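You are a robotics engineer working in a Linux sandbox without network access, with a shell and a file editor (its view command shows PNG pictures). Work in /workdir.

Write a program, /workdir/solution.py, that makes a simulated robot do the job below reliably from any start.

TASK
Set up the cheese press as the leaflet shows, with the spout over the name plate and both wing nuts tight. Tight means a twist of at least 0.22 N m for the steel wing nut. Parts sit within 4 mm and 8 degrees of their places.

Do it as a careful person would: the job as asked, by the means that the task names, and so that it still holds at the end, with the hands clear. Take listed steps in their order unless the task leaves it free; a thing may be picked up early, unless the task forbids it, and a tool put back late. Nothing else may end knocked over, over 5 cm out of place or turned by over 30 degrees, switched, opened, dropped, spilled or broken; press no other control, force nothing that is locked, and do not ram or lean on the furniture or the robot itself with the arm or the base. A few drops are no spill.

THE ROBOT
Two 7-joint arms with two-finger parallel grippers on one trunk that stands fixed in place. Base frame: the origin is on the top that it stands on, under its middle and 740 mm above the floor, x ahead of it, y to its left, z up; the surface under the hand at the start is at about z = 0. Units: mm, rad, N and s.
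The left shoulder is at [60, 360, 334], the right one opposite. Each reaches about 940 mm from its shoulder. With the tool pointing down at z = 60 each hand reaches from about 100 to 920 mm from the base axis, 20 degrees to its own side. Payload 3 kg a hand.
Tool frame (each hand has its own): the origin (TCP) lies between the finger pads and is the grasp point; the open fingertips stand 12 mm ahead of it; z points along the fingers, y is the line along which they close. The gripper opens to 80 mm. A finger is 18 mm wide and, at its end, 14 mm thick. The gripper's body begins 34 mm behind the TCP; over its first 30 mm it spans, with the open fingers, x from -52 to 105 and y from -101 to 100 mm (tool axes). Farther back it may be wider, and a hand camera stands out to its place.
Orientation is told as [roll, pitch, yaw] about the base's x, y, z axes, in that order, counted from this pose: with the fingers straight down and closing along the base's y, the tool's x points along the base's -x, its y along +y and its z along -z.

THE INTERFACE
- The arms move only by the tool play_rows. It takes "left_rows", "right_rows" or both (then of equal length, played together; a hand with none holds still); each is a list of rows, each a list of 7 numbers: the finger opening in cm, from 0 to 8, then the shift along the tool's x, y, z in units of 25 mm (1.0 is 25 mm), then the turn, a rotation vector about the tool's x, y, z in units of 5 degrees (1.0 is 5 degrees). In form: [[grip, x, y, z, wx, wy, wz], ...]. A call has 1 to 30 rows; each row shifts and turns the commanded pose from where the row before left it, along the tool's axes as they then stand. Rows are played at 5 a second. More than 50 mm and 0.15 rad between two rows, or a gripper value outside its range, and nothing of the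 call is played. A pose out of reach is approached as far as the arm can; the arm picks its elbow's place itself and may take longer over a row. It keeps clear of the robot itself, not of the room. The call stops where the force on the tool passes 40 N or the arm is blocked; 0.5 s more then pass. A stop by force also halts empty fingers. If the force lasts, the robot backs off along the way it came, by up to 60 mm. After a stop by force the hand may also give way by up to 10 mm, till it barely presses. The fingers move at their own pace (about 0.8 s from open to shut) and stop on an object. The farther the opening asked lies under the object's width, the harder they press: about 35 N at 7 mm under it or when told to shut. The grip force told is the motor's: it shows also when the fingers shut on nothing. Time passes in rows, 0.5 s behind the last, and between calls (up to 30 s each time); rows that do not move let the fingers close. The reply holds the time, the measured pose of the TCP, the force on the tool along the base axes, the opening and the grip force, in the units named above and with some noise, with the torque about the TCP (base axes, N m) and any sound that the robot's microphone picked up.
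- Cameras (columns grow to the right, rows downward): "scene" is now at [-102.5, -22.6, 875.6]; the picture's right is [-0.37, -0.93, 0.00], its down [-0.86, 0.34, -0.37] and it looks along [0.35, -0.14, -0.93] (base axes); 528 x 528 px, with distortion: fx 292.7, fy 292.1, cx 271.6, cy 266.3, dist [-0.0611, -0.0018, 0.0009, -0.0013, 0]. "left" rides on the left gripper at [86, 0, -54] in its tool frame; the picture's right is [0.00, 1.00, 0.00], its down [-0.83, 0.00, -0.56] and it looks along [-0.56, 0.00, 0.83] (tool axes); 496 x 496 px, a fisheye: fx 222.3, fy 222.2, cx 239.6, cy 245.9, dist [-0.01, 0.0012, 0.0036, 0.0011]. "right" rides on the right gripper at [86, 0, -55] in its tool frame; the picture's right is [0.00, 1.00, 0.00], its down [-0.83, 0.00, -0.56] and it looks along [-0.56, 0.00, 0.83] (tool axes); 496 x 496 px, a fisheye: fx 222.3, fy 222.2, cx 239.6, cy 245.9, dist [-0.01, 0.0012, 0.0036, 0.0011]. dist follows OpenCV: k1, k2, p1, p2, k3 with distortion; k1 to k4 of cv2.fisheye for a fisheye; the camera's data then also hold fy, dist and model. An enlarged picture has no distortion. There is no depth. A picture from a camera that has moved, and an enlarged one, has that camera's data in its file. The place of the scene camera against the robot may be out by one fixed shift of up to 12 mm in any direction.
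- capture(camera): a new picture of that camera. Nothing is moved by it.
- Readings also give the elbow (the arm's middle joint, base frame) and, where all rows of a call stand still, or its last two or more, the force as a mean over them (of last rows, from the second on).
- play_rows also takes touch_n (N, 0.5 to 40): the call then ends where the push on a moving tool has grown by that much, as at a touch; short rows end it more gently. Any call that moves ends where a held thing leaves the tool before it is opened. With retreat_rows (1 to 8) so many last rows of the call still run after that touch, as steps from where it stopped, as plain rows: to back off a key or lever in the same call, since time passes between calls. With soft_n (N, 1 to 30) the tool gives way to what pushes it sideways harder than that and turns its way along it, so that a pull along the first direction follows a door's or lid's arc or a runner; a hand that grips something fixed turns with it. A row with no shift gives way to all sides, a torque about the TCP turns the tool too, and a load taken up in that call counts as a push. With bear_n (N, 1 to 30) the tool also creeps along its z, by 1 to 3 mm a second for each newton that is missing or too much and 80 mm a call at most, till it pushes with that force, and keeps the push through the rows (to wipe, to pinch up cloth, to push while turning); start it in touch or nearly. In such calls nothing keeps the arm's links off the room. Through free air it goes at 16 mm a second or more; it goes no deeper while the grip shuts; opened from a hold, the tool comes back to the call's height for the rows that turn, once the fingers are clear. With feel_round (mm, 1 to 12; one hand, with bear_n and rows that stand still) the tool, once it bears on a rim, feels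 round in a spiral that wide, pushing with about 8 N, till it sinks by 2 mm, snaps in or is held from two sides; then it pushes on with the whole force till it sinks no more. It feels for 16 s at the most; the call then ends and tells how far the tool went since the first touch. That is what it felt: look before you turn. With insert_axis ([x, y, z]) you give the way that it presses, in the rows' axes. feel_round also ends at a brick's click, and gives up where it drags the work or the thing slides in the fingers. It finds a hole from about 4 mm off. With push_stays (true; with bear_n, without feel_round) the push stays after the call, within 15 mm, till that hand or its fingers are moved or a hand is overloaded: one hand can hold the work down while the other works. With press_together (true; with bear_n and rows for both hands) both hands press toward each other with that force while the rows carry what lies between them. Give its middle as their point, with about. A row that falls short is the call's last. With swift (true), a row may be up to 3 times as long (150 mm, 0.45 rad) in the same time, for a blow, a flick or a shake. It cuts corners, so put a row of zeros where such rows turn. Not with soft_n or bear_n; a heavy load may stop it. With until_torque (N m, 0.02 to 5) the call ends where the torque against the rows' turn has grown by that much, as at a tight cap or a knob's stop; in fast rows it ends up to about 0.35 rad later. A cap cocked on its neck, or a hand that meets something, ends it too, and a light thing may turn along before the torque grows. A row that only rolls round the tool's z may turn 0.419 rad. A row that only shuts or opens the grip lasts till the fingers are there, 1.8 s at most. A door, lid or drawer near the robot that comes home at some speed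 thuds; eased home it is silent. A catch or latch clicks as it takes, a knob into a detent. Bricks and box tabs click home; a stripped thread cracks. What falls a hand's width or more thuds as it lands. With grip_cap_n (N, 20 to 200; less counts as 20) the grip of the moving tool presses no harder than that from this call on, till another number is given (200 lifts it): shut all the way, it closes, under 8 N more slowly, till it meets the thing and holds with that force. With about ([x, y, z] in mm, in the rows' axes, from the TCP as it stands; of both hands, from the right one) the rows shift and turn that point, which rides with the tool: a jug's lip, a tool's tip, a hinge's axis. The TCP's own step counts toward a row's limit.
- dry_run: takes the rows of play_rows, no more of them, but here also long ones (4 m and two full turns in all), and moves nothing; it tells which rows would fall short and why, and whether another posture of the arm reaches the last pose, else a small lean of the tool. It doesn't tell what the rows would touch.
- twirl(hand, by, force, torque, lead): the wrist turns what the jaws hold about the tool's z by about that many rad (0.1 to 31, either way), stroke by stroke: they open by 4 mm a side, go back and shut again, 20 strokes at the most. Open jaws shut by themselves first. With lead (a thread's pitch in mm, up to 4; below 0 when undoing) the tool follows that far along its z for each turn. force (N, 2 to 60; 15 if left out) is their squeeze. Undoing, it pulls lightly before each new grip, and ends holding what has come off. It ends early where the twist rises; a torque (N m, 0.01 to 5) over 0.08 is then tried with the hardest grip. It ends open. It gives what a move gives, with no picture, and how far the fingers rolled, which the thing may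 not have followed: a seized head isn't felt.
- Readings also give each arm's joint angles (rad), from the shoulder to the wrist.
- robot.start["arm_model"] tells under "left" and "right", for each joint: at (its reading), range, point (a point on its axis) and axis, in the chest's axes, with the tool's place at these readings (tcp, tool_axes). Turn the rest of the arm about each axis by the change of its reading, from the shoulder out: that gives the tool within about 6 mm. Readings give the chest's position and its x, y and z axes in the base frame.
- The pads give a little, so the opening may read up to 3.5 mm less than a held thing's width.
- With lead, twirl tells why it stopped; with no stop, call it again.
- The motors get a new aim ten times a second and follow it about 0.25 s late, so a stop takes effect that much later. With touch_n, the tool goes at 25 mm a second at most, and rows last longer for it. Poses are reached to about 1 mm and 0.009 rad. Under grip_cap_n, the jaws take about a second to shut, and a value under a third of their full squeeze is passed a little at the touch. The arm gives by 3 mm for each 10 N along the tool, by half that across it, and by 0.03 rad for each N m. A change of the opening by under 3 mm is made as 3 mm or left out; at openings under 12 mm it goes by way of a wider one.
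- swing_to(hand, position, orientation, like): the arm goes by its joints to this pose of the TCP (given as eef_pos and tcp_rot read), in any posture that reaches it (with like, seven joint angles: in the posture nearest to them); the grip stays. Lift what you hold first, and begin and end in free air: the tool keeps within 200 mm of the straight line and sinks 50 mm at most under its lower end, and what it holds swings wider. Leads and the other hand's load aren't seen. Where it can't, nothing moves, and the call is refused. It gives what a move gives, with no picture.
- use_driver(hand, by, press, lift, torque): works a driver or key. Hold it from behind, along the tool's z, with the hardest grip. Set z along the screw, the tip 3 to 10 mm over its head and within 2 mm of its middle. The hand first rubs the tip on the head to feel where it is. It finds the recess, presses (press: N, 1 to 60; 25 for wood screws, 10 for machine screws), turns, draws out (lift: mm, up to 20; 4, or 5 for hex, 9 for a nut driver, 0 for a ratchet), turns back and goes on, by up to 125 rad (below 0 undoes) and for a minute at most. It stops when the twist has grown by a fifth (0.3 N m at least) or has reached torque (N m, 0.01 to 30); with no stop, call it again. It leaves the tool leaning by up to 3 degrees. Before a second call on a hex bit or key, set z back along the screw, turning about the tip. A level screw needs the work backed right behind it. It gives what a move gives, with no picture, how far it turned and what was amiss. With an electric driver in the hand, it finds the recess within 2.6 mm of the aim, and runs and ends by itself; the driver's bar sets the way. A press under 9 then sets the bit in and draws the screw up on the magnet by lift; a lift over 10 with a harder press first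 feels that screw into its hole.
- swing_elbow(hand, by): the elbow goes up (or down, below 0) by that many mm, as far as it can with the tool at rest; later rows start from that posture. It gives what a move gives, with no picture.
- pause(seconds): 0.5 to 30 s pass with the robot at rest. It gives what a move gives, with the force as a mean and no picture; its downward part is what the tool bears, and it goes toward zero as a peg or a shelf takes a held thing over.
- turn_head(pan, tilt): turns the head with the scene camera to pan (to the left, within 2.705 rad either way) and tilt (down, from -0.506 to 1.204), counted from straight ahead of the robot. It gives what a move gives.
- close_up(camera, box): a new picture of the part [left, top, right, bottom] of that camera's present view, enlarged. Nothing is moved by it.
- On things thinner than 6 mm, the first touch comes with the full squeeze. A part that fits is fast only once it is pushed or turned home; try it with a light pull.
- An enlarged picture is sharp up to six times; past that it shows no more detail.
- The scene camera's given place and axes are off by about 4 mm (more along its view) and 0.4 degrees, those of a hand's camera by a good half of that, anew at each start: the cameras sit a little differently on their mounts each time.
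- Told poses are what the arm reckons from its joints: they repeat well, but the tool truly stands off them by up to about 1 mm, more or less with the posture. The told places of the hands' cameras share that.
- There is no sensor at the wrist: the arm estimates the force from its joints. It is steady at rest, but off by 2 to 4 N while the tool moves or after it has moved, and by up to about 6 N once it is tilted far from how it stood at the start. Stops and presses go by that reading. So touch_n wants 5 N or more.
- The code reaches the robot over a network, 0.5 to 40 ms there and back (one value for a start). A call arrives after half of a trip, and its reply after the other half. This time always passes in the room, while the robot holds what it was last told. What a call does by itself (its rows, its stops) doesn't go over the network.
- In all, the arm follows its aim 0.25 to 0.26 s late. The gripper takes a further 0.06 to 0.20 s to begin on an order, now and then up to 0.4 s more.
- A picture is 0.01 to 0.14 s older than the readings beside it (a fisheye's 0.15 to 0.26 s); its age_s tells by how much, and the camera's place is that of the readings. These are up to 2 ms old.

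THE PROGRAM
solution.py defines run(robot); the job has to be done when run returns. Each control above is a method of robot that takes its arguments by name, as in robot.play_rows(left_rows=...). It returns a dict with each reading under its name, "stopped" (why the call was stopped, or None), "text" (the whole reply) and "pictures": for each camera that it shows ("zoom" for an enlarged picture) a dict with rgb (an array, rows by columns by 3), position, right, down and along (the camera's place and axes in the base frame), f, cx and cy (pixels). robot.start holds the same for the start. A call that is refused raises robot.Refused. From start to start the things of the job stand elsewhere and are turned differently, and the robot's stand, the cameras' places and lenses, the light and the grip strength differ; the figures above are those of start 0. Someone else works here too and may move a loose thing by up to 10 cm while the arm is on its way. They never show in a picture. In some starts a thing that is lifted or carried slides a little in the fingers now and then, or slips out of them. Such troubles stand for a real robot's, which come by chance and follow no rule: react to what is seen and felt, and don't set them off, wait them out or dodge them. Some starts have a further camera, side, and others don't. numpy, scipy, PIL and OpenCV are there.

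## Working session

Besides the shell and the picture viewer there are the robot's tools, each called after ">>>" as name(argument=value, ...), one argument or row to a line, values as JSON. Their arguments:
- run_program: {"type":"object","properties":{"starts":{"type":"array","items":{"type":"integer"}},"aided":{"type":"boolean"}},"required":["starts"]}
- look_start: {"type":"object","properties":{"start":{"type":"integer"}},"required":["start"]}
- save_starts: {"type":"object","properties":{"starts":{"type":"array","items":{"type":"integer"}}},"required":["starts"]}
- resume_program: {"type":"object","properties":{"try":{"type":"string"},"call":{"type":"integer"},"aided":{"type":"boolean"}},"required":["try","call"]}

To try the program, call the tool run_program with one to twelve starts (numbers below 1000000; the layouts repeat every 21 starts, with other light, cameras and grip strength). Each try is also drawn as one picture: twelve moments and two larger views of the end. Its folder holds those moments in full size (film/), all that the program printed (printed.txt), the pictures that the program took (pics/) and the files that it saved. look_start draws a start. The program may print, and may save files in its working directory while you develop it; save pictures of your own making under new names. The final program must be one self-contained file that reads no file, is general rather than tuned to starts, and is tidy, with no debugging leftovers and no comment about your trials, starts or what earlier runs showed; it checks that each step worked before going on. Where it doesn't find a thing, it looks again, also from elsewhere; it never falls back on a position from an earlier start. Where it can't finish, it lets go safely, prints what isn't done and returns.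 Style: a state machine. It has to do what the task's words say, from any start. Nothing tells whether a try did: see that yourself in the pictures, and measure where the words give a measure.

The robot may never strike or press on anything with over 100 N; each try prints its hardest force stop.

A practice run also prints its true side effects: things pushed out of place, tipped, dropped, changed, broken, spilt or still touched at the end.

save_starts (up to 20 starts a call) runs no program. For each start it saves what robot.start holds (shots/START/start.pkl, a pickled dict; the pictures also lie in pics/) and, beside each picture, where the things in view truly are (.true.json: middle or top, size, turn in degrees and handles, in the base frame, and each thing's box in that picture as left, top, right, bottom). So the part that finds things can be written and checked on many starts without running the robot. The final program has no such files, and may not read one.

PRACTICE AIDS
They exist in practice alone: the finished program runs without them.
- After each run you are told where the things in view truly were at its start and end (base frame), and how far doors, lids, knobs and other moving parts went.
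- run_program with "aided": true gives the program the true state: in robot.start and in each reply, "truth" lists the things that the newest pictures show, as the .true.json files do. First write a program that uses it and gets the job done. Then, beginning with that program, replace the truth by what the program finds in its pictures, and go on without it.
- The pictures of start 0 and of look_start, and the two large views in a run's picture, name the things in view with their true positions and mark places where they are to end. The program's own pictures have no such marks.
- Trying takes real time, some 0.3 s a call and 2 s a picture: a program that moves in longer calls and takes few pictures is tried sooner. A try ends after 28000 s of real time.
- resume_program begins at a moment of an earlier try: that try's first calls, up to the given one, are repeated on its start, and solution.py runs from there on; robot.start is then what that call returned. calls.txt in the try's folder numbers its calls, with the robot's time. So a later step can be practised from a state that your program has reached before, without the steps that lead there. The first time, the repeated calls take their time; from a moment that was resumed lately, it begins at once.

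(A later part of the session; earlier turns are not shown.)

```bash
cd /workdir && sed -n 1,400p src/j_job.py
```

```text
# ---------------------------------------------------------------------------------------------
# The steps of the leaflet, and how to carry them out
# ---------------------------------------------------------------------------------------------
HOVER, CLEAR_OF_RODS = 90.0, 255.0
# Ways off the table: how far up, how far back along leaning fingers, and the cost.
LIFTS, OUT_OF_MOUTH = [(HOVER, 0, 0), (50, 0, 2), (60, 35, 3)], [(75, 120, 0)]
FINGER_TIPS = np.array([(x, y, 12.0) for x in (-9, 9) for y in (-22, 22)])
PROBES = np.array([(0, 0, 0), (1.4, 0, 0), (-1.4, 0, 0), (0, 1.4, 0), (0, -1.4, 0), (2.8, 0, 0), (-2.8, 0, 0)], float)
SLIDES = [(5, 0, 0), (-5, 0, 0), (0, 5, 0), (4, 5, 0), (-4, 5, 0), (0, 2, 0.15), (0, 2, -0.15)]
IN_HAND = np.array([4.0, 0.7, 4.0, 0.04, 0.1, 0.04])
ON_ROD = np.array([10.0, 10.0, 5.0, 0, 0, 0.3])
IN_HEIGHT = np.array([0, 0, 1.5, 0, 0, 0])
PRESS_AT, PRESS_Z, PRESS_GAP = 28.0, 17.0, 26.0
JUST_GRIPPED = np.array([2.0, 2.0, 0, 0, 0, 0.08])


@dataclass
class Step:
    """A part's seat in the base's frame, the turns that it may have there, and the guide that it goes into or over.

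    Heights are those of the part's foot: it is lined up at over, goes in gently down to through, and is let down
    to low; it sits right if it gets down to high, but no lower than its seat.
    """
    kind: Kind
    seat: Pose
    turns: list
    guide: Shape
    over: float
    through: float
    low: float
    high: float

    @property
    def on_rod(self):
        return self.over > ROD_TOP


ROD_XS = (-ROD_X, ROD_X)
ROD_ENDS = twice(ROD_END.at(flat(ROD_X, 0)))
STEPS = [Step(TRAY, flat(0, 0, 32), yaws(1), BASE.shape, 57, 40, 29.5, 35),
         Step(HOOP, flat(0, 0, 36), yaws(16), TRAY_SHAPE.at(flat(0, 0, 32)), 64, 44, 33.5, 38.5),
         Step(FOLLOWER, flat(0, 0, 84), yaws(12), HOOP_SHAPE.at(flat(0, 0, 36)), 120, 106, 82, 88),
         Step(PUSHER, flat(0, 0, 96), yaws(12), HOOP_SHAPE.at(flat(0, 0, 36)) + FOLLOWER_SHAPE.at(flat(0, 0, 84)),
              126, 112, 94, 100),
         Step(BEAM, flat(0, 0, 148), yaws(2), ROD_ENDS, 226, 213, 146.5, 152),
         *(Step(SPRING, flat(x, 0, 170), yaws(12), ROD_END.at(flat(x, 0)), 226, 213, 172.5, 190) for x in ROD_XS),
         *(Step(NUT, flat(x, 0, 209), yaws(12), ROD_END.at(flat(x, 0)), 226, 213, 204, 215.5) for x in ROD_XS)]


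@dataclass
class Plan:
    """A hand takes a thing, seen as lying at pose, by a grasp and brings it to the press or to a better place."""
    cost: float
    step: Step
    thing: Thing
    pose: Pose
    grasp: Pose
    pick: Reach
    put: Reach
    to_press: bool

    def over(self, height=None):
        """The tool's pose on its way to the thing, so high over the grasp; without a height, at the way's start."""
        way = self.pick.hand.chain.pose(self.pick.entry).p - (self.pose @ self.grasp).p
        return (self.thing.level_pose @ self.grasp).shifted(way if height is None else way * height / way[2])


def tip_height(tool):
    return tool.apply(FINGER_TIPS)[:, 2].min()


def level(tool, floor, slant=0.15):
    """Whether the jaws come from above, close level and stay over the floor."""
    return abs(tool.R[2, 1]) < slant and tool.R[2, 2] < -0.3 and tip_height(tool) > floor + 0.3


class Chooser:
    """Chooses the hand, the grasp and the postures with which a part is moved; no reach may cost over the limit."""

    def __init__(self, planner, room):
        self.planner, self.room = planner, room
        self.limit = np.inf

    def touches(self, step):
        """What the fingers may come close to at the step's seat."""
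        return ("board", *self.room.placed, *(("rods",) if step.on_rod else ()))

    def puts(self, hand, step, grasps, aims, to_press, idle):
        """Reaches that lay the part at the aims (pose and cost), with the grasp and the aim of each."""
        slant = 0.75 if step.kind is BEAM else 0.3
        pairs = [(grasp, aim.shifted(UP * max(0, 2.5 - tip_height(aim @ grasp.pose))), cost)
                 for grasp in grasps for aim, cost in aims if to_press or level(aim @ grasp.pose, -6, slant)]
        ways = [[aim @ grasp.pose, (aim @ grasp.pose).shifted(UP * (CLEAR_OF_RODS - aim.p[2] if to_press else HOVER))]
                for grasp, aim, _ in pairs]
        touches, costs = self.touches(step) if to_press else ("table",), [cost for *_, cost in pairs]
        reaches = self.planner.reaches(hand, ways, Load(step.kind.opening), touches, costs, idle)
        return [(reach, *pairs[reach.index][:2]) for reach in reaches]

    def picks(self, hand, step, thing, grasps, idle):
        """Reaches that take the thing, with the grasp and the thing's pose of each; from less high if need be."""
        floor = thing.shape.corners[:, 2].min()
        pairs = [(grasp, thing.level_pose @ spin) for grasp in grasps for spin in thing.kind.spins
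                 if level(thing.level_pose @ spin @ grasp.pose, floor)]
        touches = (thing, "table", *(self.touches(step) if thing.on_press else ()))
        tools = [pose @ grasp.pose for grasp, pose in pairs]
        lifts = [(CLEAR_OF_RODS - floor, 0, 0)] if thing.on_press else OUT_OF_MOUTH if thing.toppled_hoop else LIFTS
        for lift, back, cost in lifts:
            ways = [[tool, tool.shifted(at_height(-back * tool.R[:, 2], lift))] for tool in tools]
            reaches = self.planner.reaches(hand, ways, Load(thing.kind.opening), touches, [cost] * len(ways), idle)
            reaches = [reach for reach in reaches if reach.cost < self.limit]
            if reaches:
                break
        return [(reach, *pairs[reach.index]) for reach in reaches]

    def seat_aims(self, step):
        return [(self.room.base.pose @ step.seat @ spin, 0.0) for spin in step.turns]

    def table_aims(self, thing):
        """Poses on free spots of the table, upright or lying as the thing does now.

        A wing nut lies best on its wings; a beam that is on its side is let go so tilted that it tips over.
        """
        rests, rot = [(ORIGIN, 0.0)], thing.pose.R
        if thing.lying and thing.kind is NUT:
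            face = ORIGIN if rot[2, 1] > 0 else HALF_TURN
            rests += [(ON_WINGS.pose @ face, 2.0), (NUT_ON_SIDE.pose @ face, 4.0)]
        elif thing.lying and thing.kind is BEAM:
            rests = [(resting(BEAM_SHAPE, turn((1, 0, 0), np.pi / 2 + tilt), 0).pose.shifted(UP * 30), 0.0)
                     for tilt in (-0.75, 0.75)]
        elif thing.lying and not thing.toppled_hoop:
            rests.append((resting(thing.kind.shape, rot, 0).pose, 2.0))
        spots = self.room.free_spots(thing, 3)
        if thing not in self.room.loose and not thing.on_press:
            spots.append((thing.middle[:2], 6.0))
        return [(flat(*spot) @ spin @ rest, cost + more) for spot, cost in spots
                for spin in yaws(8) for rest, more in rests]

    def plans(self, step, thing, grasps, to_press, idle):
        plans, aims = [], self.seat_aims(step) if to_press else self.table_aims(thing)
        for hand in self.planner.hands:
            picks = self.picks(hand, step, thing, grasps, idle)
            usable = list(dict.fromkeys(grasp for _, grasp, _ in picks))[:None if to_press else 6]
            puts = self.puts(hand, step, usable, aims, to_press, idle)
            for grasp in usable:
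                own = [put for put, taken, _ in puts if taken is grasp][:40]
                for pick, _, pose in [entry for entry in picks if entry[1] is grasp][:12] if own else ():
                    put = min(own, key=lambda reach: reach.cost_from(pick.entry))
                    cost = grasp.cost + pick.cost_from(hand.q) + put.cost_from(pick.entry)
                    plans.append(Plan(cost, step, thing, pose, grasp.pose, pick, put, to_press))
        return plans

    def passable(self, plan):
        """Whether the other arm gets out of the way, and this one has a way to the thing and one with it."""
        planner, hand, idle = self.planner, plan.pick.hand, plan.pick.idle
        mate = planner.other(hand)
        start = next((q for q in (hand.q, PARK) if planner.route(mate, mate.q, idle, mate.load, q)), None)
        if start is None or not planner.route(hand, start, plan.pick.entry, Load(80.0), idle):
            return False
        own = planner.solids.pop(plan.thing)
        way = planner.route(hand, plan.pick.entry, plan.put.entry, plan.thing.kind.load(plan.grasp.inverse()), idle)
        planner.solids[plan.thing] = own
        return way is not None

    def best(self, step, things, to_press, idle, whim):
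        """The best plan that is passable. Awkward grasps are only weighed if the easy ones give nothing good."""
        plans, least = [], -1.0
        for most in (0.1, 1.3, 2.5, np.inf):
            grasps = [grasp for grasp in step.kind.grasps
                      if least < grasp.cost <= most and (grasp.seats or not to_press)]
            plans += [plan for thing in things if grasps for plan in self.plans(step, thing, grasps, to_press, idle)]
            if min((plan.cost for plan in plans), default=np.inf) < most + 4:
                break
            least = most
        plans.sort(key=lambda plan: plan.cost + whim * self.planner.random.random())
        return next((plan for plan in plans[:8] if self.passable(plan)), None)

    def choose(self, step, whim):
        """A plan straight to the seat; failing that, to a better place on the table, or one that clears a neighbour."""
        things = [thing for thing in self.room.loose if thing.kind is step.kind]
        things = [thing for thing in things if thing.on_press] or things
        moves = [(step, [thing for thing in things if not thing.toppled_hoop], True), (step, things, False)]
        for other in self.room.loose:
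            apart = min(np.linalg.norm(other.middle - thing.middle) - thing.kind.size for thing in things)
            if other not in things and apart < other.kind.size + 60:
                moves.append((next(own for own in STEPS if own.kind is other.kind), [other], False))
        for self.planner.leeway, self.limit in ((0.0, 11.0), (6.0, 11.0), (14.0, 11.0), (14.0, np.inf)):
            for move in moves:
                for idle in IDLE:
                    if plan := self.best(*move, idle, whim):
                        return plan
        self.room.doubted += [(thing.kind, thing.middle) for thing in things]
        raise Trouble(f"no arm can move the {step.kind.name}")


# ---------------------------------------------------------------------------------------------
# Turning a wing nut: the half shut jaws push its wings round like a fork
# ---------------------------------------------------------------------------------------------
FORK_Z, FORK_ENTRY, FORK_GAP, FORK_OPEN = 223.0, 275.0, 20.0, 54.0
FORK_LEAD, FORK_PLAY = 0.35, 0.38
STROKE = np.pi + FORK_PLAY
FAST, SLOW = 0.4, 0.07
NUT_SEAT, NUT_PITCH = 202.0, 1.25
SNUG, TIGHT = 0.45, 0.55


class Fork:
    """A hand over a rod. Its roll counts clockwise from the yaw at which its strokes begin."""

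    def __init__(self, hand, nut, yaw):
        self.hand, self.nut, self.yaw = hand, nut, yaw

    @staticmethod
    def way(centre, yaw):
        return [*(Pose(at_height(centre, FORK_Z), tool_down(yaw - roll)) for roll in np.linspace(STROKE + 0.1, 0, 4)),
                Pose(at_height(centre, FORK_ENTRY), tool_down(yaw))]

    @property
    def roll(self):
        return (self.yaw - heading(-self.hand.aim.R[:, 0]) + 1) % (2 * np.pi) - 1

    def roll_to(self, roll, pace, **options):
        """Tells whether the twist stopped the hand."""
        stop = self.hand.roll(roll - self.roll, pace, **options)
        if stop and "torque" not in stop and "left the tool" not in stop:
            raise Hindered(self.hand, stop)
        return stop is not None and "torque" in stop

    def centre_up(self, z):
        self.hand.settle(Pose(at_height(self.nut.pose.p, z), tool_down(self.yaw - self.roll)), 0.8)

    def stroke(self, pace, torque):
        """Turns the nut by up to half a turn; gives the angle, and whether the wings held the jaws back."""
        start = (self.yaw - self.nut.pose.yaw + FORK_LEAD + 0.1) % np.pi - 0.1
        self.roll_to(max(start, 0), FAST)
        self.centre_up(FORK_Z)
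        self.hand.jaws(FORK_GAP)
        held = self.roll_to(STROKE, pace, until_torque=torque) and self.hand.squeeze > 4
        angle = self.roll - start - FORK_PLAY
        self.hand.jaws(FORK_OPEN)
        self.nut.pose = self.nut.pose @ flat(0, 0, -max(angle, 0) * NUT_PITCH / (2 * np.pi), -max(angle, 0))
        return angle, held

    def run_down(self, z):
        for _ in range(20):
            if self.nut.pose.p[2] < z + NUT_PITCH / 4 or self.stroke(FAST, 2 * SNUG)[1]:
                return

    def tighten(self):
        """Slow strokes till the nut stops the hand twice at one place, the second time under a harder twist."""
        self.run_down(NUT_SEAT + 2.3)
        snug = False
        for _ in range(20):
            angle, held = self.stroke(SLOW, TIGHT if snug else SNUG)
            if snug and held and abs(angle) < 0.15:
                return
            snug = held
        raise Trouble("the wing nut does not get tight")


# ---------------------------------------------------------------------------------------------
# The job
# ---------------------------------------------------------------------------------------------
class State(Enum):
    START = auto()
    SURVEY = auto()
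    READ_PLATE = auto()
    FIND_BORE = auto()
    CHOOSE = auto()
    APPROACH = auto()
    LEVEL = auto()
    GRASP = auto()
    CARRY = auto()
    SEAT = auto()
    LAY_DOWN = auto()
    CHECK = auto()
    RUN_DOWN = auto()
    TIGHTEN = auto()
    FINISH = auto()
    RECOVER = auto()
    GIVE_UP = auto()
    DONE = auto()


MOST_SETBACKS, MOST_STATES = 9, 400
STATION_TURNS = (0.0, 0.55, -0.45)
BORE_SEEN = 0.77


class Job:
    def __init__(self, robot):
        self.link = Link(robot)
        self.hands = [Hand(self.link, side) for side in ("left", "right")]
        self.eyes = {hand: Eye(hand) for hand in self.hands}
        self.room, self.planner = Room(), Planner(self.hands)
        self.chooser = Chooser(self.planner, self.room)
        self.ready = self.plate_known = self.run_in = False
        self.plan = self.aim = self.grip = self.grip_seen = None
        self.pusher_axis = UP
        self.to_tighten = [-1, -2, -1]
        self.setbacks = 0

    def run(self):
        state = State.START
        for count in range(MOST_STATES + 1):
            if count == MOST_STATES or self.setbacks > MOST_SETBACKS:
                state = State.GIVE_UP
            self.planner.solids = self.room.solids()
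            try:
                state = getattr(self, state.name.lower())()
            except Trouble as trouble:
                print(f"{state.name.lower()}: {trouble}")
                if isinstance(trouble, Hindered) and not trouble.by_slip:
                    self.planner.shunned.append((trouble.hand, trouble.hand.pose))
                self.setbacks += 1
                state = State.RECOVER
            if state is State.DONE:
                return

    @property
    def step(self):
        return STEPS[len(self.room.placed)]

    @property
    def hand(self):
        return self.plan.pick.hand

    @property
    def eye(self):
        return self.eyes[self.hand]

    @property
    def held(self):
        """The shape of the thing in the hand."""
        return self.plan.thing.kind.shape.at(self.hand.pose @ self.grip)

    @property
    def foot(self):
        """The commanded height of the held thing's foot."""
        return self.hand.aim.apply(self.grip.p)[2]

    def next_task(self):
        if not self.plate_known:
            return State.READ_PLATE
        if len(self.room.placed) < len(STEPS):
            return State.CHOOSE if self.in_sight() else State.SURVEY
        if not self.run_in:
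            return State.RUN_DOWN
        return State.TIGHTEN if self.to_tighten else State.FINISH

    def in_sight(self):
        return len(self.room.placed) == len(STEPS) or any(thing.kind is self.step.kind for thing in self.room.loose)

    def park_both(self):
        for hand in sorted(self.hands, key=lambda hand: -abs(hand.pose.p[1])):
            self.planner.send_off(hand)

    # -- Looking round -------------------------------------------------------------------------
    def start(self):
        """Lifts both hands out of the cameras' way, and calibrates the cameras."""
        for hand in self.hands:
            hand.rise(330)
            if hand.aim.p[0] > 520:
                hand.move(hand.aim.shifted(np.array([500 - hand.aim.p[0], 0, 0])))
        self.park_both()
        for eye in self.eyes.values():
            eye.calibrate()
        self.ready, self.setbacks = True, 0
        return State.SURVEY

    def survey(self):
        """Looks over the table from above, from other places too if what is needed next does not show."""
        wanted = [step.kind for step in STEPS[len(self.room.placed):]]
        self.park_both()
        for station in np.roll(STATION_TURNS, -(self.setbacks // 3)):
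            self.room.survey([self.view_from_above(hand, station) for hand in self.hands], wanted)
            self.planner.solids = self.room.solids()
            if self.room.base and self.in_sight():
                return self.next_task()
        raise Trouble(f"the {self.step.kind.name if self.room.base else 'base'} is not to be seen")

    def view_from_above(self, hand, station):
        """A plan view with the parked arm's shoulder turned by the station's angle, or as far as there is room."""
        postures = PARK + np.outer((1, 0.7, 0.4), station * np.eye(7)[0] * hand.chain.mirror[1])
        self.planner.travel(hand, next(iter(postures[self.planner.clearance(hand, postures, hand.load) > 40]), PARK))
        view = self.eyes[hand].plan_view()
        self.planner.park(hand)
        return view

    @contextmanager
    def standing_at(self, stands, costs):
        """Gives the eye of an empty hand at the best of the stands, which are places with the way to look."""
        ways = [[stand @ Pose(UP * z, tool_down(0)) for z in (0, 60)] for stand in stands]
        reach = self.planner.enter([reach for hand in self.hands
                                    for reach in self.planner.reaches(hand, ways, Load(80.0), costs=costs)])
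        reach.hand.jaws(80)
        reach.hand.move(ways[reach.index][0])
        yield self.eyes[reach.hand]
        reach.hand.move(ways[reach.index][1])

    def read_plate(self):
```

```bash
cd /workdir && sed -n 401,817p src/j_job.py
```

```text
        """Looks at a long side of the base: the name plate is grey, where the wood beside it is yellow."""
        base, sides = self.room.base, ((1, -1), (1,), (-1,))[self.setbacks % 3]
        stands = [(x, side * y, heading((-x, side * (BOARD_HALF[1] - y))), off)
                  for side in sides for x in (0, -70, 70) for y in (160, 200) for off in (0, -0.6, 0.6, -1.2, 1.2)]
        with self.standing_at([base.pose @ flat(x, y, 190, yaw + off) for x, y, yaw, off in stands],
                              [abs(off) + abs(x) / 90 for x, _, _, off in stands]) as eye:
            view = eye.wide()
        if not self.room.fit_press([view], 12):
            raise Trouble("the base is not where it was seen")
        side = np.sign(base.pose.inverse().apply(view.camera.p)[1])
        greyness = self.room.greyness(view, side)
        if not (greyness > 0.2 or abs(greyness) < 0.08):
            raise Trouble("the name plate is not to be seen")
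        if (side > 0) == (greyness > 0.2):
            base.pose = base.pose @ HALF_TURN
        self.plate_known, self.setbacks = True, 0
        return self.next_task()

    def find_bore(self):
        """Looks at one end of the lying pusher, to tell which end has the bore."""
        pusher = self.unread_pusher()
        stands = [(yaw + off, z, abs(off) + z / 100) for yaw in heading(pusher.pose.R[:, 2]) + np.array([0, np.pi])
                  for off in (0, -0.45, 0.45) for z in (90, 150, 210)]
        with self.standing_at([flat(*pusher.middle[:2], z, yaw) @ flat(-0.6 * z, 0) for yaw, z, _ in stands],
                              [cost for *_, cost in stands]) as eye:
            views = eye.views(eye.wide(), pusher.shape, 14)
        self.confirm(pusher, views, 14)
        if pusher.lying:
            ends = [pusher.pose, pusher.pose @ end_for_end(PUSHER_TOP)]
            near, far = sorted(ends, key=lambda end: np.linalg.norm(end.p - views[0].camera.p))
            bore = refine(PUSHER_BORE, near, views, ROUND_ON_TABLE / 20, 2)
            pusher.pose = near if bore.match > BORE_SEEN else far
            self.pusher_axis = pusher.pose.R[:, 2]
        self.setbacks += 1
        return State.CHOOSE

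    def unread_pusher(self):
        """The pusher, if its turn has come and it lies so that its ends have not been told apart."""
        return next((thing for thing in self.room.loose if thing.kind is self.step.kind is PUSHER and thing.lying
                     and thing.pose.R[:, 2] @ self.pusher_axis < 0.8), None)

    # -- Taking a part -------------------------------------------------------------------------
    def choose(self):
        if self.unread_pusher():
            return State.FIND_BORE
        self.plan, self.aim = self.chooser.choose(self.step, 1.5 * self.setbacks), None
        thing = self.plan.thing
        thing.pose = self.plan.pose @ flat(0, 0, 0, thing.roll)
        return State.APPROACH

    def confirm(self, thing, views, reach):
        """Fits the thing anew; if it is not there, that place counts for less in later surveys."""
        if not self.room.refit(thing, views, reach):
            self.room.doubted.append((thing.kind, thing.middle))
            raise Trouble(f"the {thing.kind.name} is not where it was seen")

    def look_at(self, thing, reach):
        self.confirm(thing, self.eye.views(self.eye.wide(), thing.shape, reach), reach)

    def approach(self):
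        """Goes over the thing, and looks at it from there and from just above it."""
        plan, hand, thing = self.plan, self.hand, self.plan.thing
        self.planner.enter([plan.pick])
        hand.jaws(thing.kind.opening)
        self.look_at(thing, 14)
        distance, angle = thing.level_pose.apart(plan.pose)
        if self.askew():
            return State.LEVEL
        if distance > 12 or angle > 0.3:
            return State.CHOOSE
        above = thing.shape.corners[:, 2].max() + 10 - tip_height(plan.over(0))
        hand.move(plan.over())
        hand.feel_down(plan.over(above), 5, 8)
        self.look_at(thing, 6)
        if self.askew() or thing.level_pose.apart(plan.pose)[1] > 0.4:
            hand.rise(hand.chain.pose(plan.pick.entry).p[2])
            return State.LEVEL if self.askew() else State.CHOOSE
        return State.GRASP

    def askew(self):
        """Whether the thing is a nut that has rolled onto one wing, so that its wings would sit askew in the jaws."""
        return abs(self.plan.thing.roll) > 0.2 and abs(self.plan.grasp.R[0, 1]) > 0.9 and self.setbacks < 4

    def level(self):
        """The fingertips press both wings of a rolled nut down onto the table, where it then stays."""
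        nut = self.plan.thing
        self.setbacks += 1

        def presser(yaw):
            return Pose(at_height(nut.pose.apply(UP * PRESS_AT), PRESS_Z), tool_down(heading(nut.pose.R[:, 2]) + yaw))

        ways = [[presser(yaw), presser(yaw).shifted(UP * 50)] for yaw in (0, np.pi)]
        reach = self.planner.enter([reach for hand in self.hands
                                    for reach in self.planner.reaches(hand, ways, Load(PRESS_GAP), (nut, "table"))])
        self.plan.pick, hand = reach, reach.hand
        hand.jaws(NUT.opening)
        self.look_at(nut, 8)
        tool = presser(np.pi * reach.index)
        hand.jaws(PRESS_GAP)
        hand.settle(tool.shifted(UP * 27))
        hand.feel_down(tool.shifted(UP * 15))
        hand.feel_down(tool, 1.0)
        hand.rise(PRESS_Z + 4, 1.5)
        hand.rise(PRESS_Z + 50)
        hand.jaws(NUT.opening)
        nut.pose = flat(*nut.middle[:2], 0, heading(nut.pose.R[:, 2]) + np.pi / 2) @ ON_WINGS.pose
        self.look_at(nut, 8)
        return State.CHOOSE

    def grasp(self):
        plan, hand, thing = self.plan, self.hand, self.plan.thing
        tool = plan.over(0)
        hand.settle(plan.over(hand.aim.p[2] - tool.p[2]))
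        hand.feel_down(plan.over(3))
        hand.feel_down(tool, 1.0)
        if hand.pose.p[2] > tool.p[2] + 3:
            raise Trouble(f"the fingers do not get round the {thing.kind.name}")
        hand.jaws(0)
        if not self.gripping():
            raise Trouble(f"the jaws missed the {thing.kind.name}")
        views = self.eye.views(self.eye.wide(), thing.shape, 5)
        most = 20 if thing.kind is NUT and not plan.to_press else 6
        fits = [refine(thing.kind.shape, self.swivelled(thing.pose, by), views, JUST_GRIPPED, 2.5)
                for by in range(-most, most + 1, 2)]
        thing.pose = max(fits, key=lambda fit: fit.match - 0.1 * fit.pose.apart(thing.pose)[1]).pose
        in_hand = self.fit_in_hand(views, hand.pose.inverse() @ thing.pose)
        if in_hand.match < thing.kind.least_match - 0.1 - 0.08 * self.setbacks:
            raise Trouble(f"the {thing.kind.name} does not lie in the jaws as it should")
        self.grip, self.grip_seen = hand.pose.inverse() @ thing.pose, hand.pose.inverse() @ in_hand.pose
        self.room.loose.remove(thing)
        hand.load = thing.kind.load(self.grip, hand.gap)
        hand.move(hand.aim.shifted(plan.over().p - plan.over(0).p), 15)
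        return State.CARRY

    def swivelled(self, pose, by):
        """The held thing's pose if it has turned between the jaws, so that its outer parts moved by so much."""
        pivot = flat(*self.hand.pose.p)
        return pivot @ flat(0, 0, 0, by / self.plan.thing.kind.size) @ pivot.inverse() @ pose

    def gripping(self):
        least, most = self.plan.thing.kind.width
        return self.hand.opening == 0 and least < self.hand.gap < most

    def twisted(self):
        """Whether the jaws have shut further since they took the thing."""
        return self.hand.load.gap - self.hand.gap > 4

    def fit_in_hand(self, views, grip):
        return refine(self.plan.thing.kind.shape, self.hand.pose @ grip, views, IN_HAND, 2.5, self.hand.pose.R)

    def check_grip(self, wide):
        """Makes sure that the thing is still in the hand, and follows it if it has slid in the fingers."""
        kind, seen = self.plan.thing.kind, self.grip_seen
        if not self.gripping():
            raise Trouble(f"the {kind.name} has slipped out")
        if self.twisted() and self.plan.to_press:
            raise Trouble(f"the {kind.name} has turned in the jaws")
        views = self.eye.views(wide, self.held, 8)
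        slid = [Pose(np.array([x, 0, z]), turn((0, 1, 0), angle)) @ seen for x, z, angle in SLIDES]
        if kind is BEAM:
            slid += [Pose(seen.R[:, 0] * x, turn((0, 1, 0), angle)) @ seen
                     for x in (-12, -6, 0, 6, 12) for angle in (-0.09, 0, 0.09)]
        if kind is NUT:
            slid += [seen @ Pose(UP * WING_GRIP, turn((1, 0, 0), angle)) @ flat(0, 0, -WING_GRIP)
                     for angle in (-0.5, -0.3, 0.3, 0.5)]
        if kind is TRAY:
            tool = self.hand.pose
            slid += [seen @ flat(0, 0, 0, angle) for angle in (-0.12, 0.12)]
            slid += [tool.inverse() @ self.swivelled(tool @ seen, by) for by in (-6, -3, 3, 6)]
        same = self.fit_in_hand(views, seen)
        best = max((self.fit_in_hand(views, grip) for grip in slid), key=lambda fit: fit.match)
        best = best if best.match > same.match + 0.05 else same
        now = self.hand.pose.inverse() @ best.pose
        if best.match > SEEN and np.abs(now.apply(kind.shape.corners) - seen.apply(kind.shape.corners)).max() > 0.8:
            self.grip, self.grip_seen = now @ seen.inverse() @ self.grip, now

    # -- Bringing it to its place --------------------------------------------------------------
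    def carry(self):
        """Takes the part over its seat; if that cannot be done as it is held, over a free spot of the table."""
        plan, chooser = self.plan, self.chooser
        self.check_grip(self.eye.wide())
        self.aim = None
        for to_press, drop in [(True, 0)] * plan.to_press + [(False, 0), (False, 3), (False, 8)]:
            aims = chooser.seat_aims(plan.step) if to_press else chooser.table_aims(plan.thing)
            aims = [(aim.shifted(UP * drop), cost) for aim, cost in aims]
            puts = chooser.puts(self.hand, plan.step, [Grasp(self.grip.inverse(), 0.0)], aims, to_press, plan.pick.idle)
            with suppress(Refusal):
                plan.put = self.planner.enter([put for put, _, _ in puts], plan.put.entry)
                self.aim = next(aim for put, _, aim in puts if put is plan.put)
                self.setbacks += to_press != plan.to_press
                plan.to_press = to_press
                return State.SEAT if to_press else State.LAY_DOWN
        raise Trouble(f"there is no way to put the {plan.thing.kind.name} down")

    def tool_for(self, pose, z):
        """The tool's pose that holds the thing over the pose, with its foot at the height."""
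        return Pose(at_height(pose.p, z), pose.R) @ self.grip.inverse()

    def lookouts(self, step, aim):
        """Two places beside the seat that show the guide from two sides, past the held part."""
        tool, guide = self.tool_for(aim, step.over + 8), step.guide.at(self.room.base.pose)
        cover = gripper_shape(self.hand.gap) + step.kind.shape.at(self.grip)
        shifts = np.vstack([circle(radius, 0, 8) for radius in (18, 30, 45)]) @ yawed(heading(tool.R[:, 1])).T
        eyes = tool.apply(CAMERA) + shifts
        shown = [guide.outline(eye, cover.at(tool.shifted(shift)))[3].sum() / (guide.outline(eye, NOTHING)[3].sum() + 1)
                 for eye, shift in zip(eyes, shifts)]
        worth, rays = shown - np.linalg.norm(shifts, axis=1) / 300, unit(eyes - guide.corners.mean(0))
        places, touches = [], self.chooser.touches(step)
        for _ in range(2):
            best = next((k for k in np.argsort(-worth)
                         if self.planner.allows(self.hand, tool.shifted(shifts[k]), touches)), None)
            if best is None:
                return [tool]
            places.insert(0, tool.shifted(shifts[best]))
            worth += np.minimum(np.linalg.norm(rays - rays[best], axis=1), 0.45)
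        return places

    def guide_views(self, place, guide):
        self.hand.move(place, 20)
        wide = self.eye.wide()
        self.check_grip(wide)
        return wide.behind(self.held), [view.behind(self.held) for view in self.eye.views(wide, guide, 10)]

    def sight_rod(self, step, press, aim):
        """The base's pose as the rod ends show it. Their thread is blurred out; from the side it shows thinner."""
        guide = step.guide.at(press)
        self.hand.rise(self.tool_for(aim, step.over + 8).p[2])
        views = [view.smeared(guide.corners, UP * NUT_PITCH)
                 for place in self.lookouts(step, aim) for view in self.guide_views(place, guide)[1]]
        steepness = abs(unit(views[0].camera.p - guide.corners.mean(0))[2])
        shape = step.guide.thinned(np.interp(steepness, (0.15, 0.6), (0.27, 0.0)))
        freedom = (ON_TABLE if step.kind is BEAM else ROUND_ON_TABLE) + IN_HEIGHT
        fit = locate(shape, [press], views, 10, freedom, pull=PULL)
        if fit.match < SEEN - 0.03 * self.setbacks:
            raise Trouble("the rod is not where it was seen")
        return (flat(*fit.pose.p[:2], 0, fit.pose.yaw),) * 2

    def sight_guide(self, step, press, aim):
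        """The base's pose as the step's guide shows it, and as the base itself does."""
        wide, views = self.guide_views(self.tool_for(aim, step.over), step.guide.at(press))
        fit = locate(step.guide, [press], views, 5, ON_TABLE if step.kind is TRAY else ROUND_ON_TABLE)
        by_guide = fit.pose if fit.match > SEEN else press
        fit = locate(BASE.shape, [by_guide], [wide], 5, ON_TABLE, self.room.cover(self.room.base))
        return by_guide, fit.pose if fit.match > SURE and fit.pose.apart(by_guide)[0] < 4 else by_guide

    def seat(self):
        """Lines the part up with its guide by sight, and feels it down; tries beside that if it does not go in."""
        step, hand, room = self.step, self.hand, self.room
        wide, place = self.eye.wide(), room.base.pose.inverse() @ self.aim
        self.check_grip(wide)
        if not step.on_rod and not room.fit_press([wide], 10, self.held):
            raise Trouble("the press is not where it was seen")
        press = room.base.pose
        for probe in PROBES:
            hand.move(self.tool_for(press @ place, self.foot))
            press, base = (self.sight_rod if step.on_rod else self.sight_guide)(step, press, press @ place)
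            self.aim = (press @ place).shifted(yawed(heading(hand.aim.R[:, 1]) + np.pi / 2) @ probe)
            hand.move(self.tool_for(self.aim, self.foot))
            hand.settle(self.tool_for(self.aim, step.over), 0.3)
            if self.let_in(step, (base @ place).p):
                self.let_go()
                return State.CHECK
            hand.rise(self.tool_for(self.aim, step.over).p[2], 10)
        raise Trouble(f"the {step.kind.name} does not go in")

    def lower(self, z, pace, force=6.0):
        """Feels the part down till its foot is at the height; tells whether it got there."""
        if z < self.foot:
            self.hand.feel_down(self.hand.aim.shifted(UP * (z - self.foot)), pace, force)
        return self.hand.pose.apply(self.grip.p)[2] < z + 2

    def let_in(self, step, centre):
        """Lowers the part into its guide. Once it is in, the guide's play is used to bring it nearer to the centre."""
        if self.lower(step.through, 2.0):
            shift = at_height(centre - self.aim.p, 0)
            if not step.on_rod and np.linalg.norm(shift) > 0.5:
                shift *= min(1, 2 / np.linalg.norm(shift))
                self.aim = self.aim.shifted(shift)
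                self.hand.move(self.hand.aim.shifted(shift))
            if self.lower(step.low + 6, 5.0, 14.0 if step.on_rod else 6.0):
                self.lower(step.low, 2.0)
        return step.seat.p[2] - 3.5 < self.hand.pose.apply(self.grip.p)[2] < step.high

    def let_go(self):
        thing = self.plan.thing
        thing.pose, self.grip = self.aim, None
        self.hand.jaws(thing.kind.opening)
        self.hand.move(self.hand.aim.shifted(UP * 40), 15)

    def lay_down(self):
        thing = self.plan.thing
        self.check_grip(self.eye.wide())
        self.hand.settle(self.tool_for(self.aim, self.aim.p[2] + 20))
        self.lower(self.aim.p[2] - 1, 2.5)
        self.let_go()
        thing.pose, thing.on_press = thing.pose.shifted(-UP * thing.shape.corners[:, 2].min()), False
        self.room.loose.append(thing)
        self.hand.move(self.hand.aim.shifted(UP * (HOVER - 40)))
        return State.SURVEY if self.setbacks else State.CHOOSE

    def check(self):
        """Looks whether the part sits at its place; if not, it is taken again."""
        thing, room = self.plan.thing, self.room
        views = self.eye.views(self.eye.wide(), thing.shape, 8)
        self.hand.rise(self.hand.chain.pose(self.plan.put.entry).p[2])
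        thing.on_press = True
        if not room.refit(thing, views, 6):
            raise Trouble(f"the {thing.kind.name} is not seen at its place")
        distance, angle = min(thing.pose.apart(seat) for seat in (self.aim, room.base.pose @ self.step.seat))
        if distance > 3.3 or (thing.kind is TRAY and angle > np.radians(5)):
            room.loose.append(thing)
            self.setbacks += 1
            return State.CHOOSE
        room.placed.append(thing)
        self.setbacks = 0
        return self.next_task()

    # -- The wing nuts -------------------------------------------------------------------------
    def fork_over(self, nut):
        """Brings a hand over the nut, and finds the nut's place, height and turn from two sides."""
        angles = np.arange(12) * np.pi / 6
        ways = [Fork.way(nut.pose.p, yaw) for yaw in angles]
        reach = self.planner.enter([reach for idle in IDLE for hand in self.hands for reach in self.planner.reaches(
            hand, ways, Load(FORK_OPEN), ("rods", *self.room.placed), [5.0 * (idle is not PARK)] * len(ways), idle)])
        fork, eye, views = Fork(reach.hand, nut, angles[reach.index]), self.eyes[reach.hand], []
        fork.hand.jaws(FORK_OPEN)
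        fork.centre_up(FORK_ENTRY - 20)
        for roll in (0.0, 2.6):
            fork.roll_to(roll, FAST)
            views += eye.views(eye.wide(), nut.shape, 10)
        best = Fit(nut.pose, 0.0, 0.0)
        for z in (nut.pose.p[2], *np.arange(NUT_SEAT - 3, ROD_TOP - 5, 3)):
            guesses = [flat(*nut.pose.p[:2], z, yaw) for yaw in np.arange(0, np.pi, 0.2)]
            best = max(best, locate(NUT_SHAPE, guesses, views, 6, ON_ROD), key=lambda fit: fit.match)
            if best.match > SURE:
                break
        if best.match < SEEN:
            raise Trouble("the wing nut is not seen on its rod")
        nut.pose = best.pose
        return fork

    def work(self, fork, strokes):
        fork.centre_up(FORK_ENTRY - 20)
        fork.hand.feel_down(fork.hand.at_height(FORK_Z))
        if fork.hand.pose.p[2] > FORK_Z + 2:
            raise Trouble("the fingers do not get round the wing nut")
        strokes()
        fork.hand.rise(FORK_ENTRY)

    def run_down(self):
        """The beam rocks on the pusher, so one nut has to be down on its spring before the other is tightened."""
        fork = self.fork_over(self.room.placed[-2])
        if fork.nut.pose.p[2] > NUT_SEAT + 2.2:
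            self.work(fork, lambda: fork.run_down(NUT_SEAT + 0.8))
            self.setbacks += 1
        else:
            fork.hand.rise(FORK_ENTRY)
            self.run_in, self.setbacks = True, 0
        return self.next_task()

    def tighten(self):
        fork = self.fork_over(self.room.placed[self.to_tighten[0]])
        self.work(fork, fork.tighten)
        self.to_tighten.pop(0)
        self.setbacks = 0
        return self.next_task()

    def finish(self):
        self.park_both()
        print("The cheese press is set up, and both wing nuts are tight.")
        return State.DONE

    # -- Setbacks ------------------------------------------------------------------------------
    def back_off(self):
        """Takes the hands straight up out of the work, with empty jaws opened first."""
        for hand in self.hands:
            hand.aim = hand.pose
            if not (self.grip and hand is self.hand) and (hand.opening == 0 or hand.opening == FORK_GAP):
                hand.jaws(FORK_OPEN if hand.opening else self.plan.thing.kind.opening)
            if hand.pose.p[2] < 400:
                with suppress(Hindered):
                    hand.rise(hand.pose.p[2] + self.planner.headroom(hand), 15)

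    def recover(self):
        if not self.ready:
            return State.START
        self.link.call("pause", seconds=2.0)
        if self.grip and self.aim and self.plan.to_press:
            off = self.hand.pose.apply(self.grip.p) - at_height(self.aim.p, self.step.over)
            if np.linalg.norm(off[:2]) < 8 and (not self.gripping() or (self.twisted() and off[2] < 2)):
                self.let_go()
                return State.CHECK
        if self.grip and not self.gripping():
            self.grip = None
        self.back_off()
        if self.grip is None:
            return State.SURVEY
        self.plan.to_press &= self.setbacks % 2 == 1 and not self.twisted()
        return State.CARRY

    def give_up(self):
        try:
            self.back_off()
            if self.grip:
                self.plan.to_press = False
                self.carry()
                self.lay_down()
            self.park_both()
        except Trouble as trouble:
            print(f"give up: {trouble}")
        left = [f"the {step.kind.name} is not in place" for step in STEPS[len(self.room.placed):]]
        print("Not done:", "; ".join(left + ["the wing nuts are not known to be tight"] * bool(self.to_tighten)))
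        return State.DONE


def run(robot):
    Job(robot).run()
```

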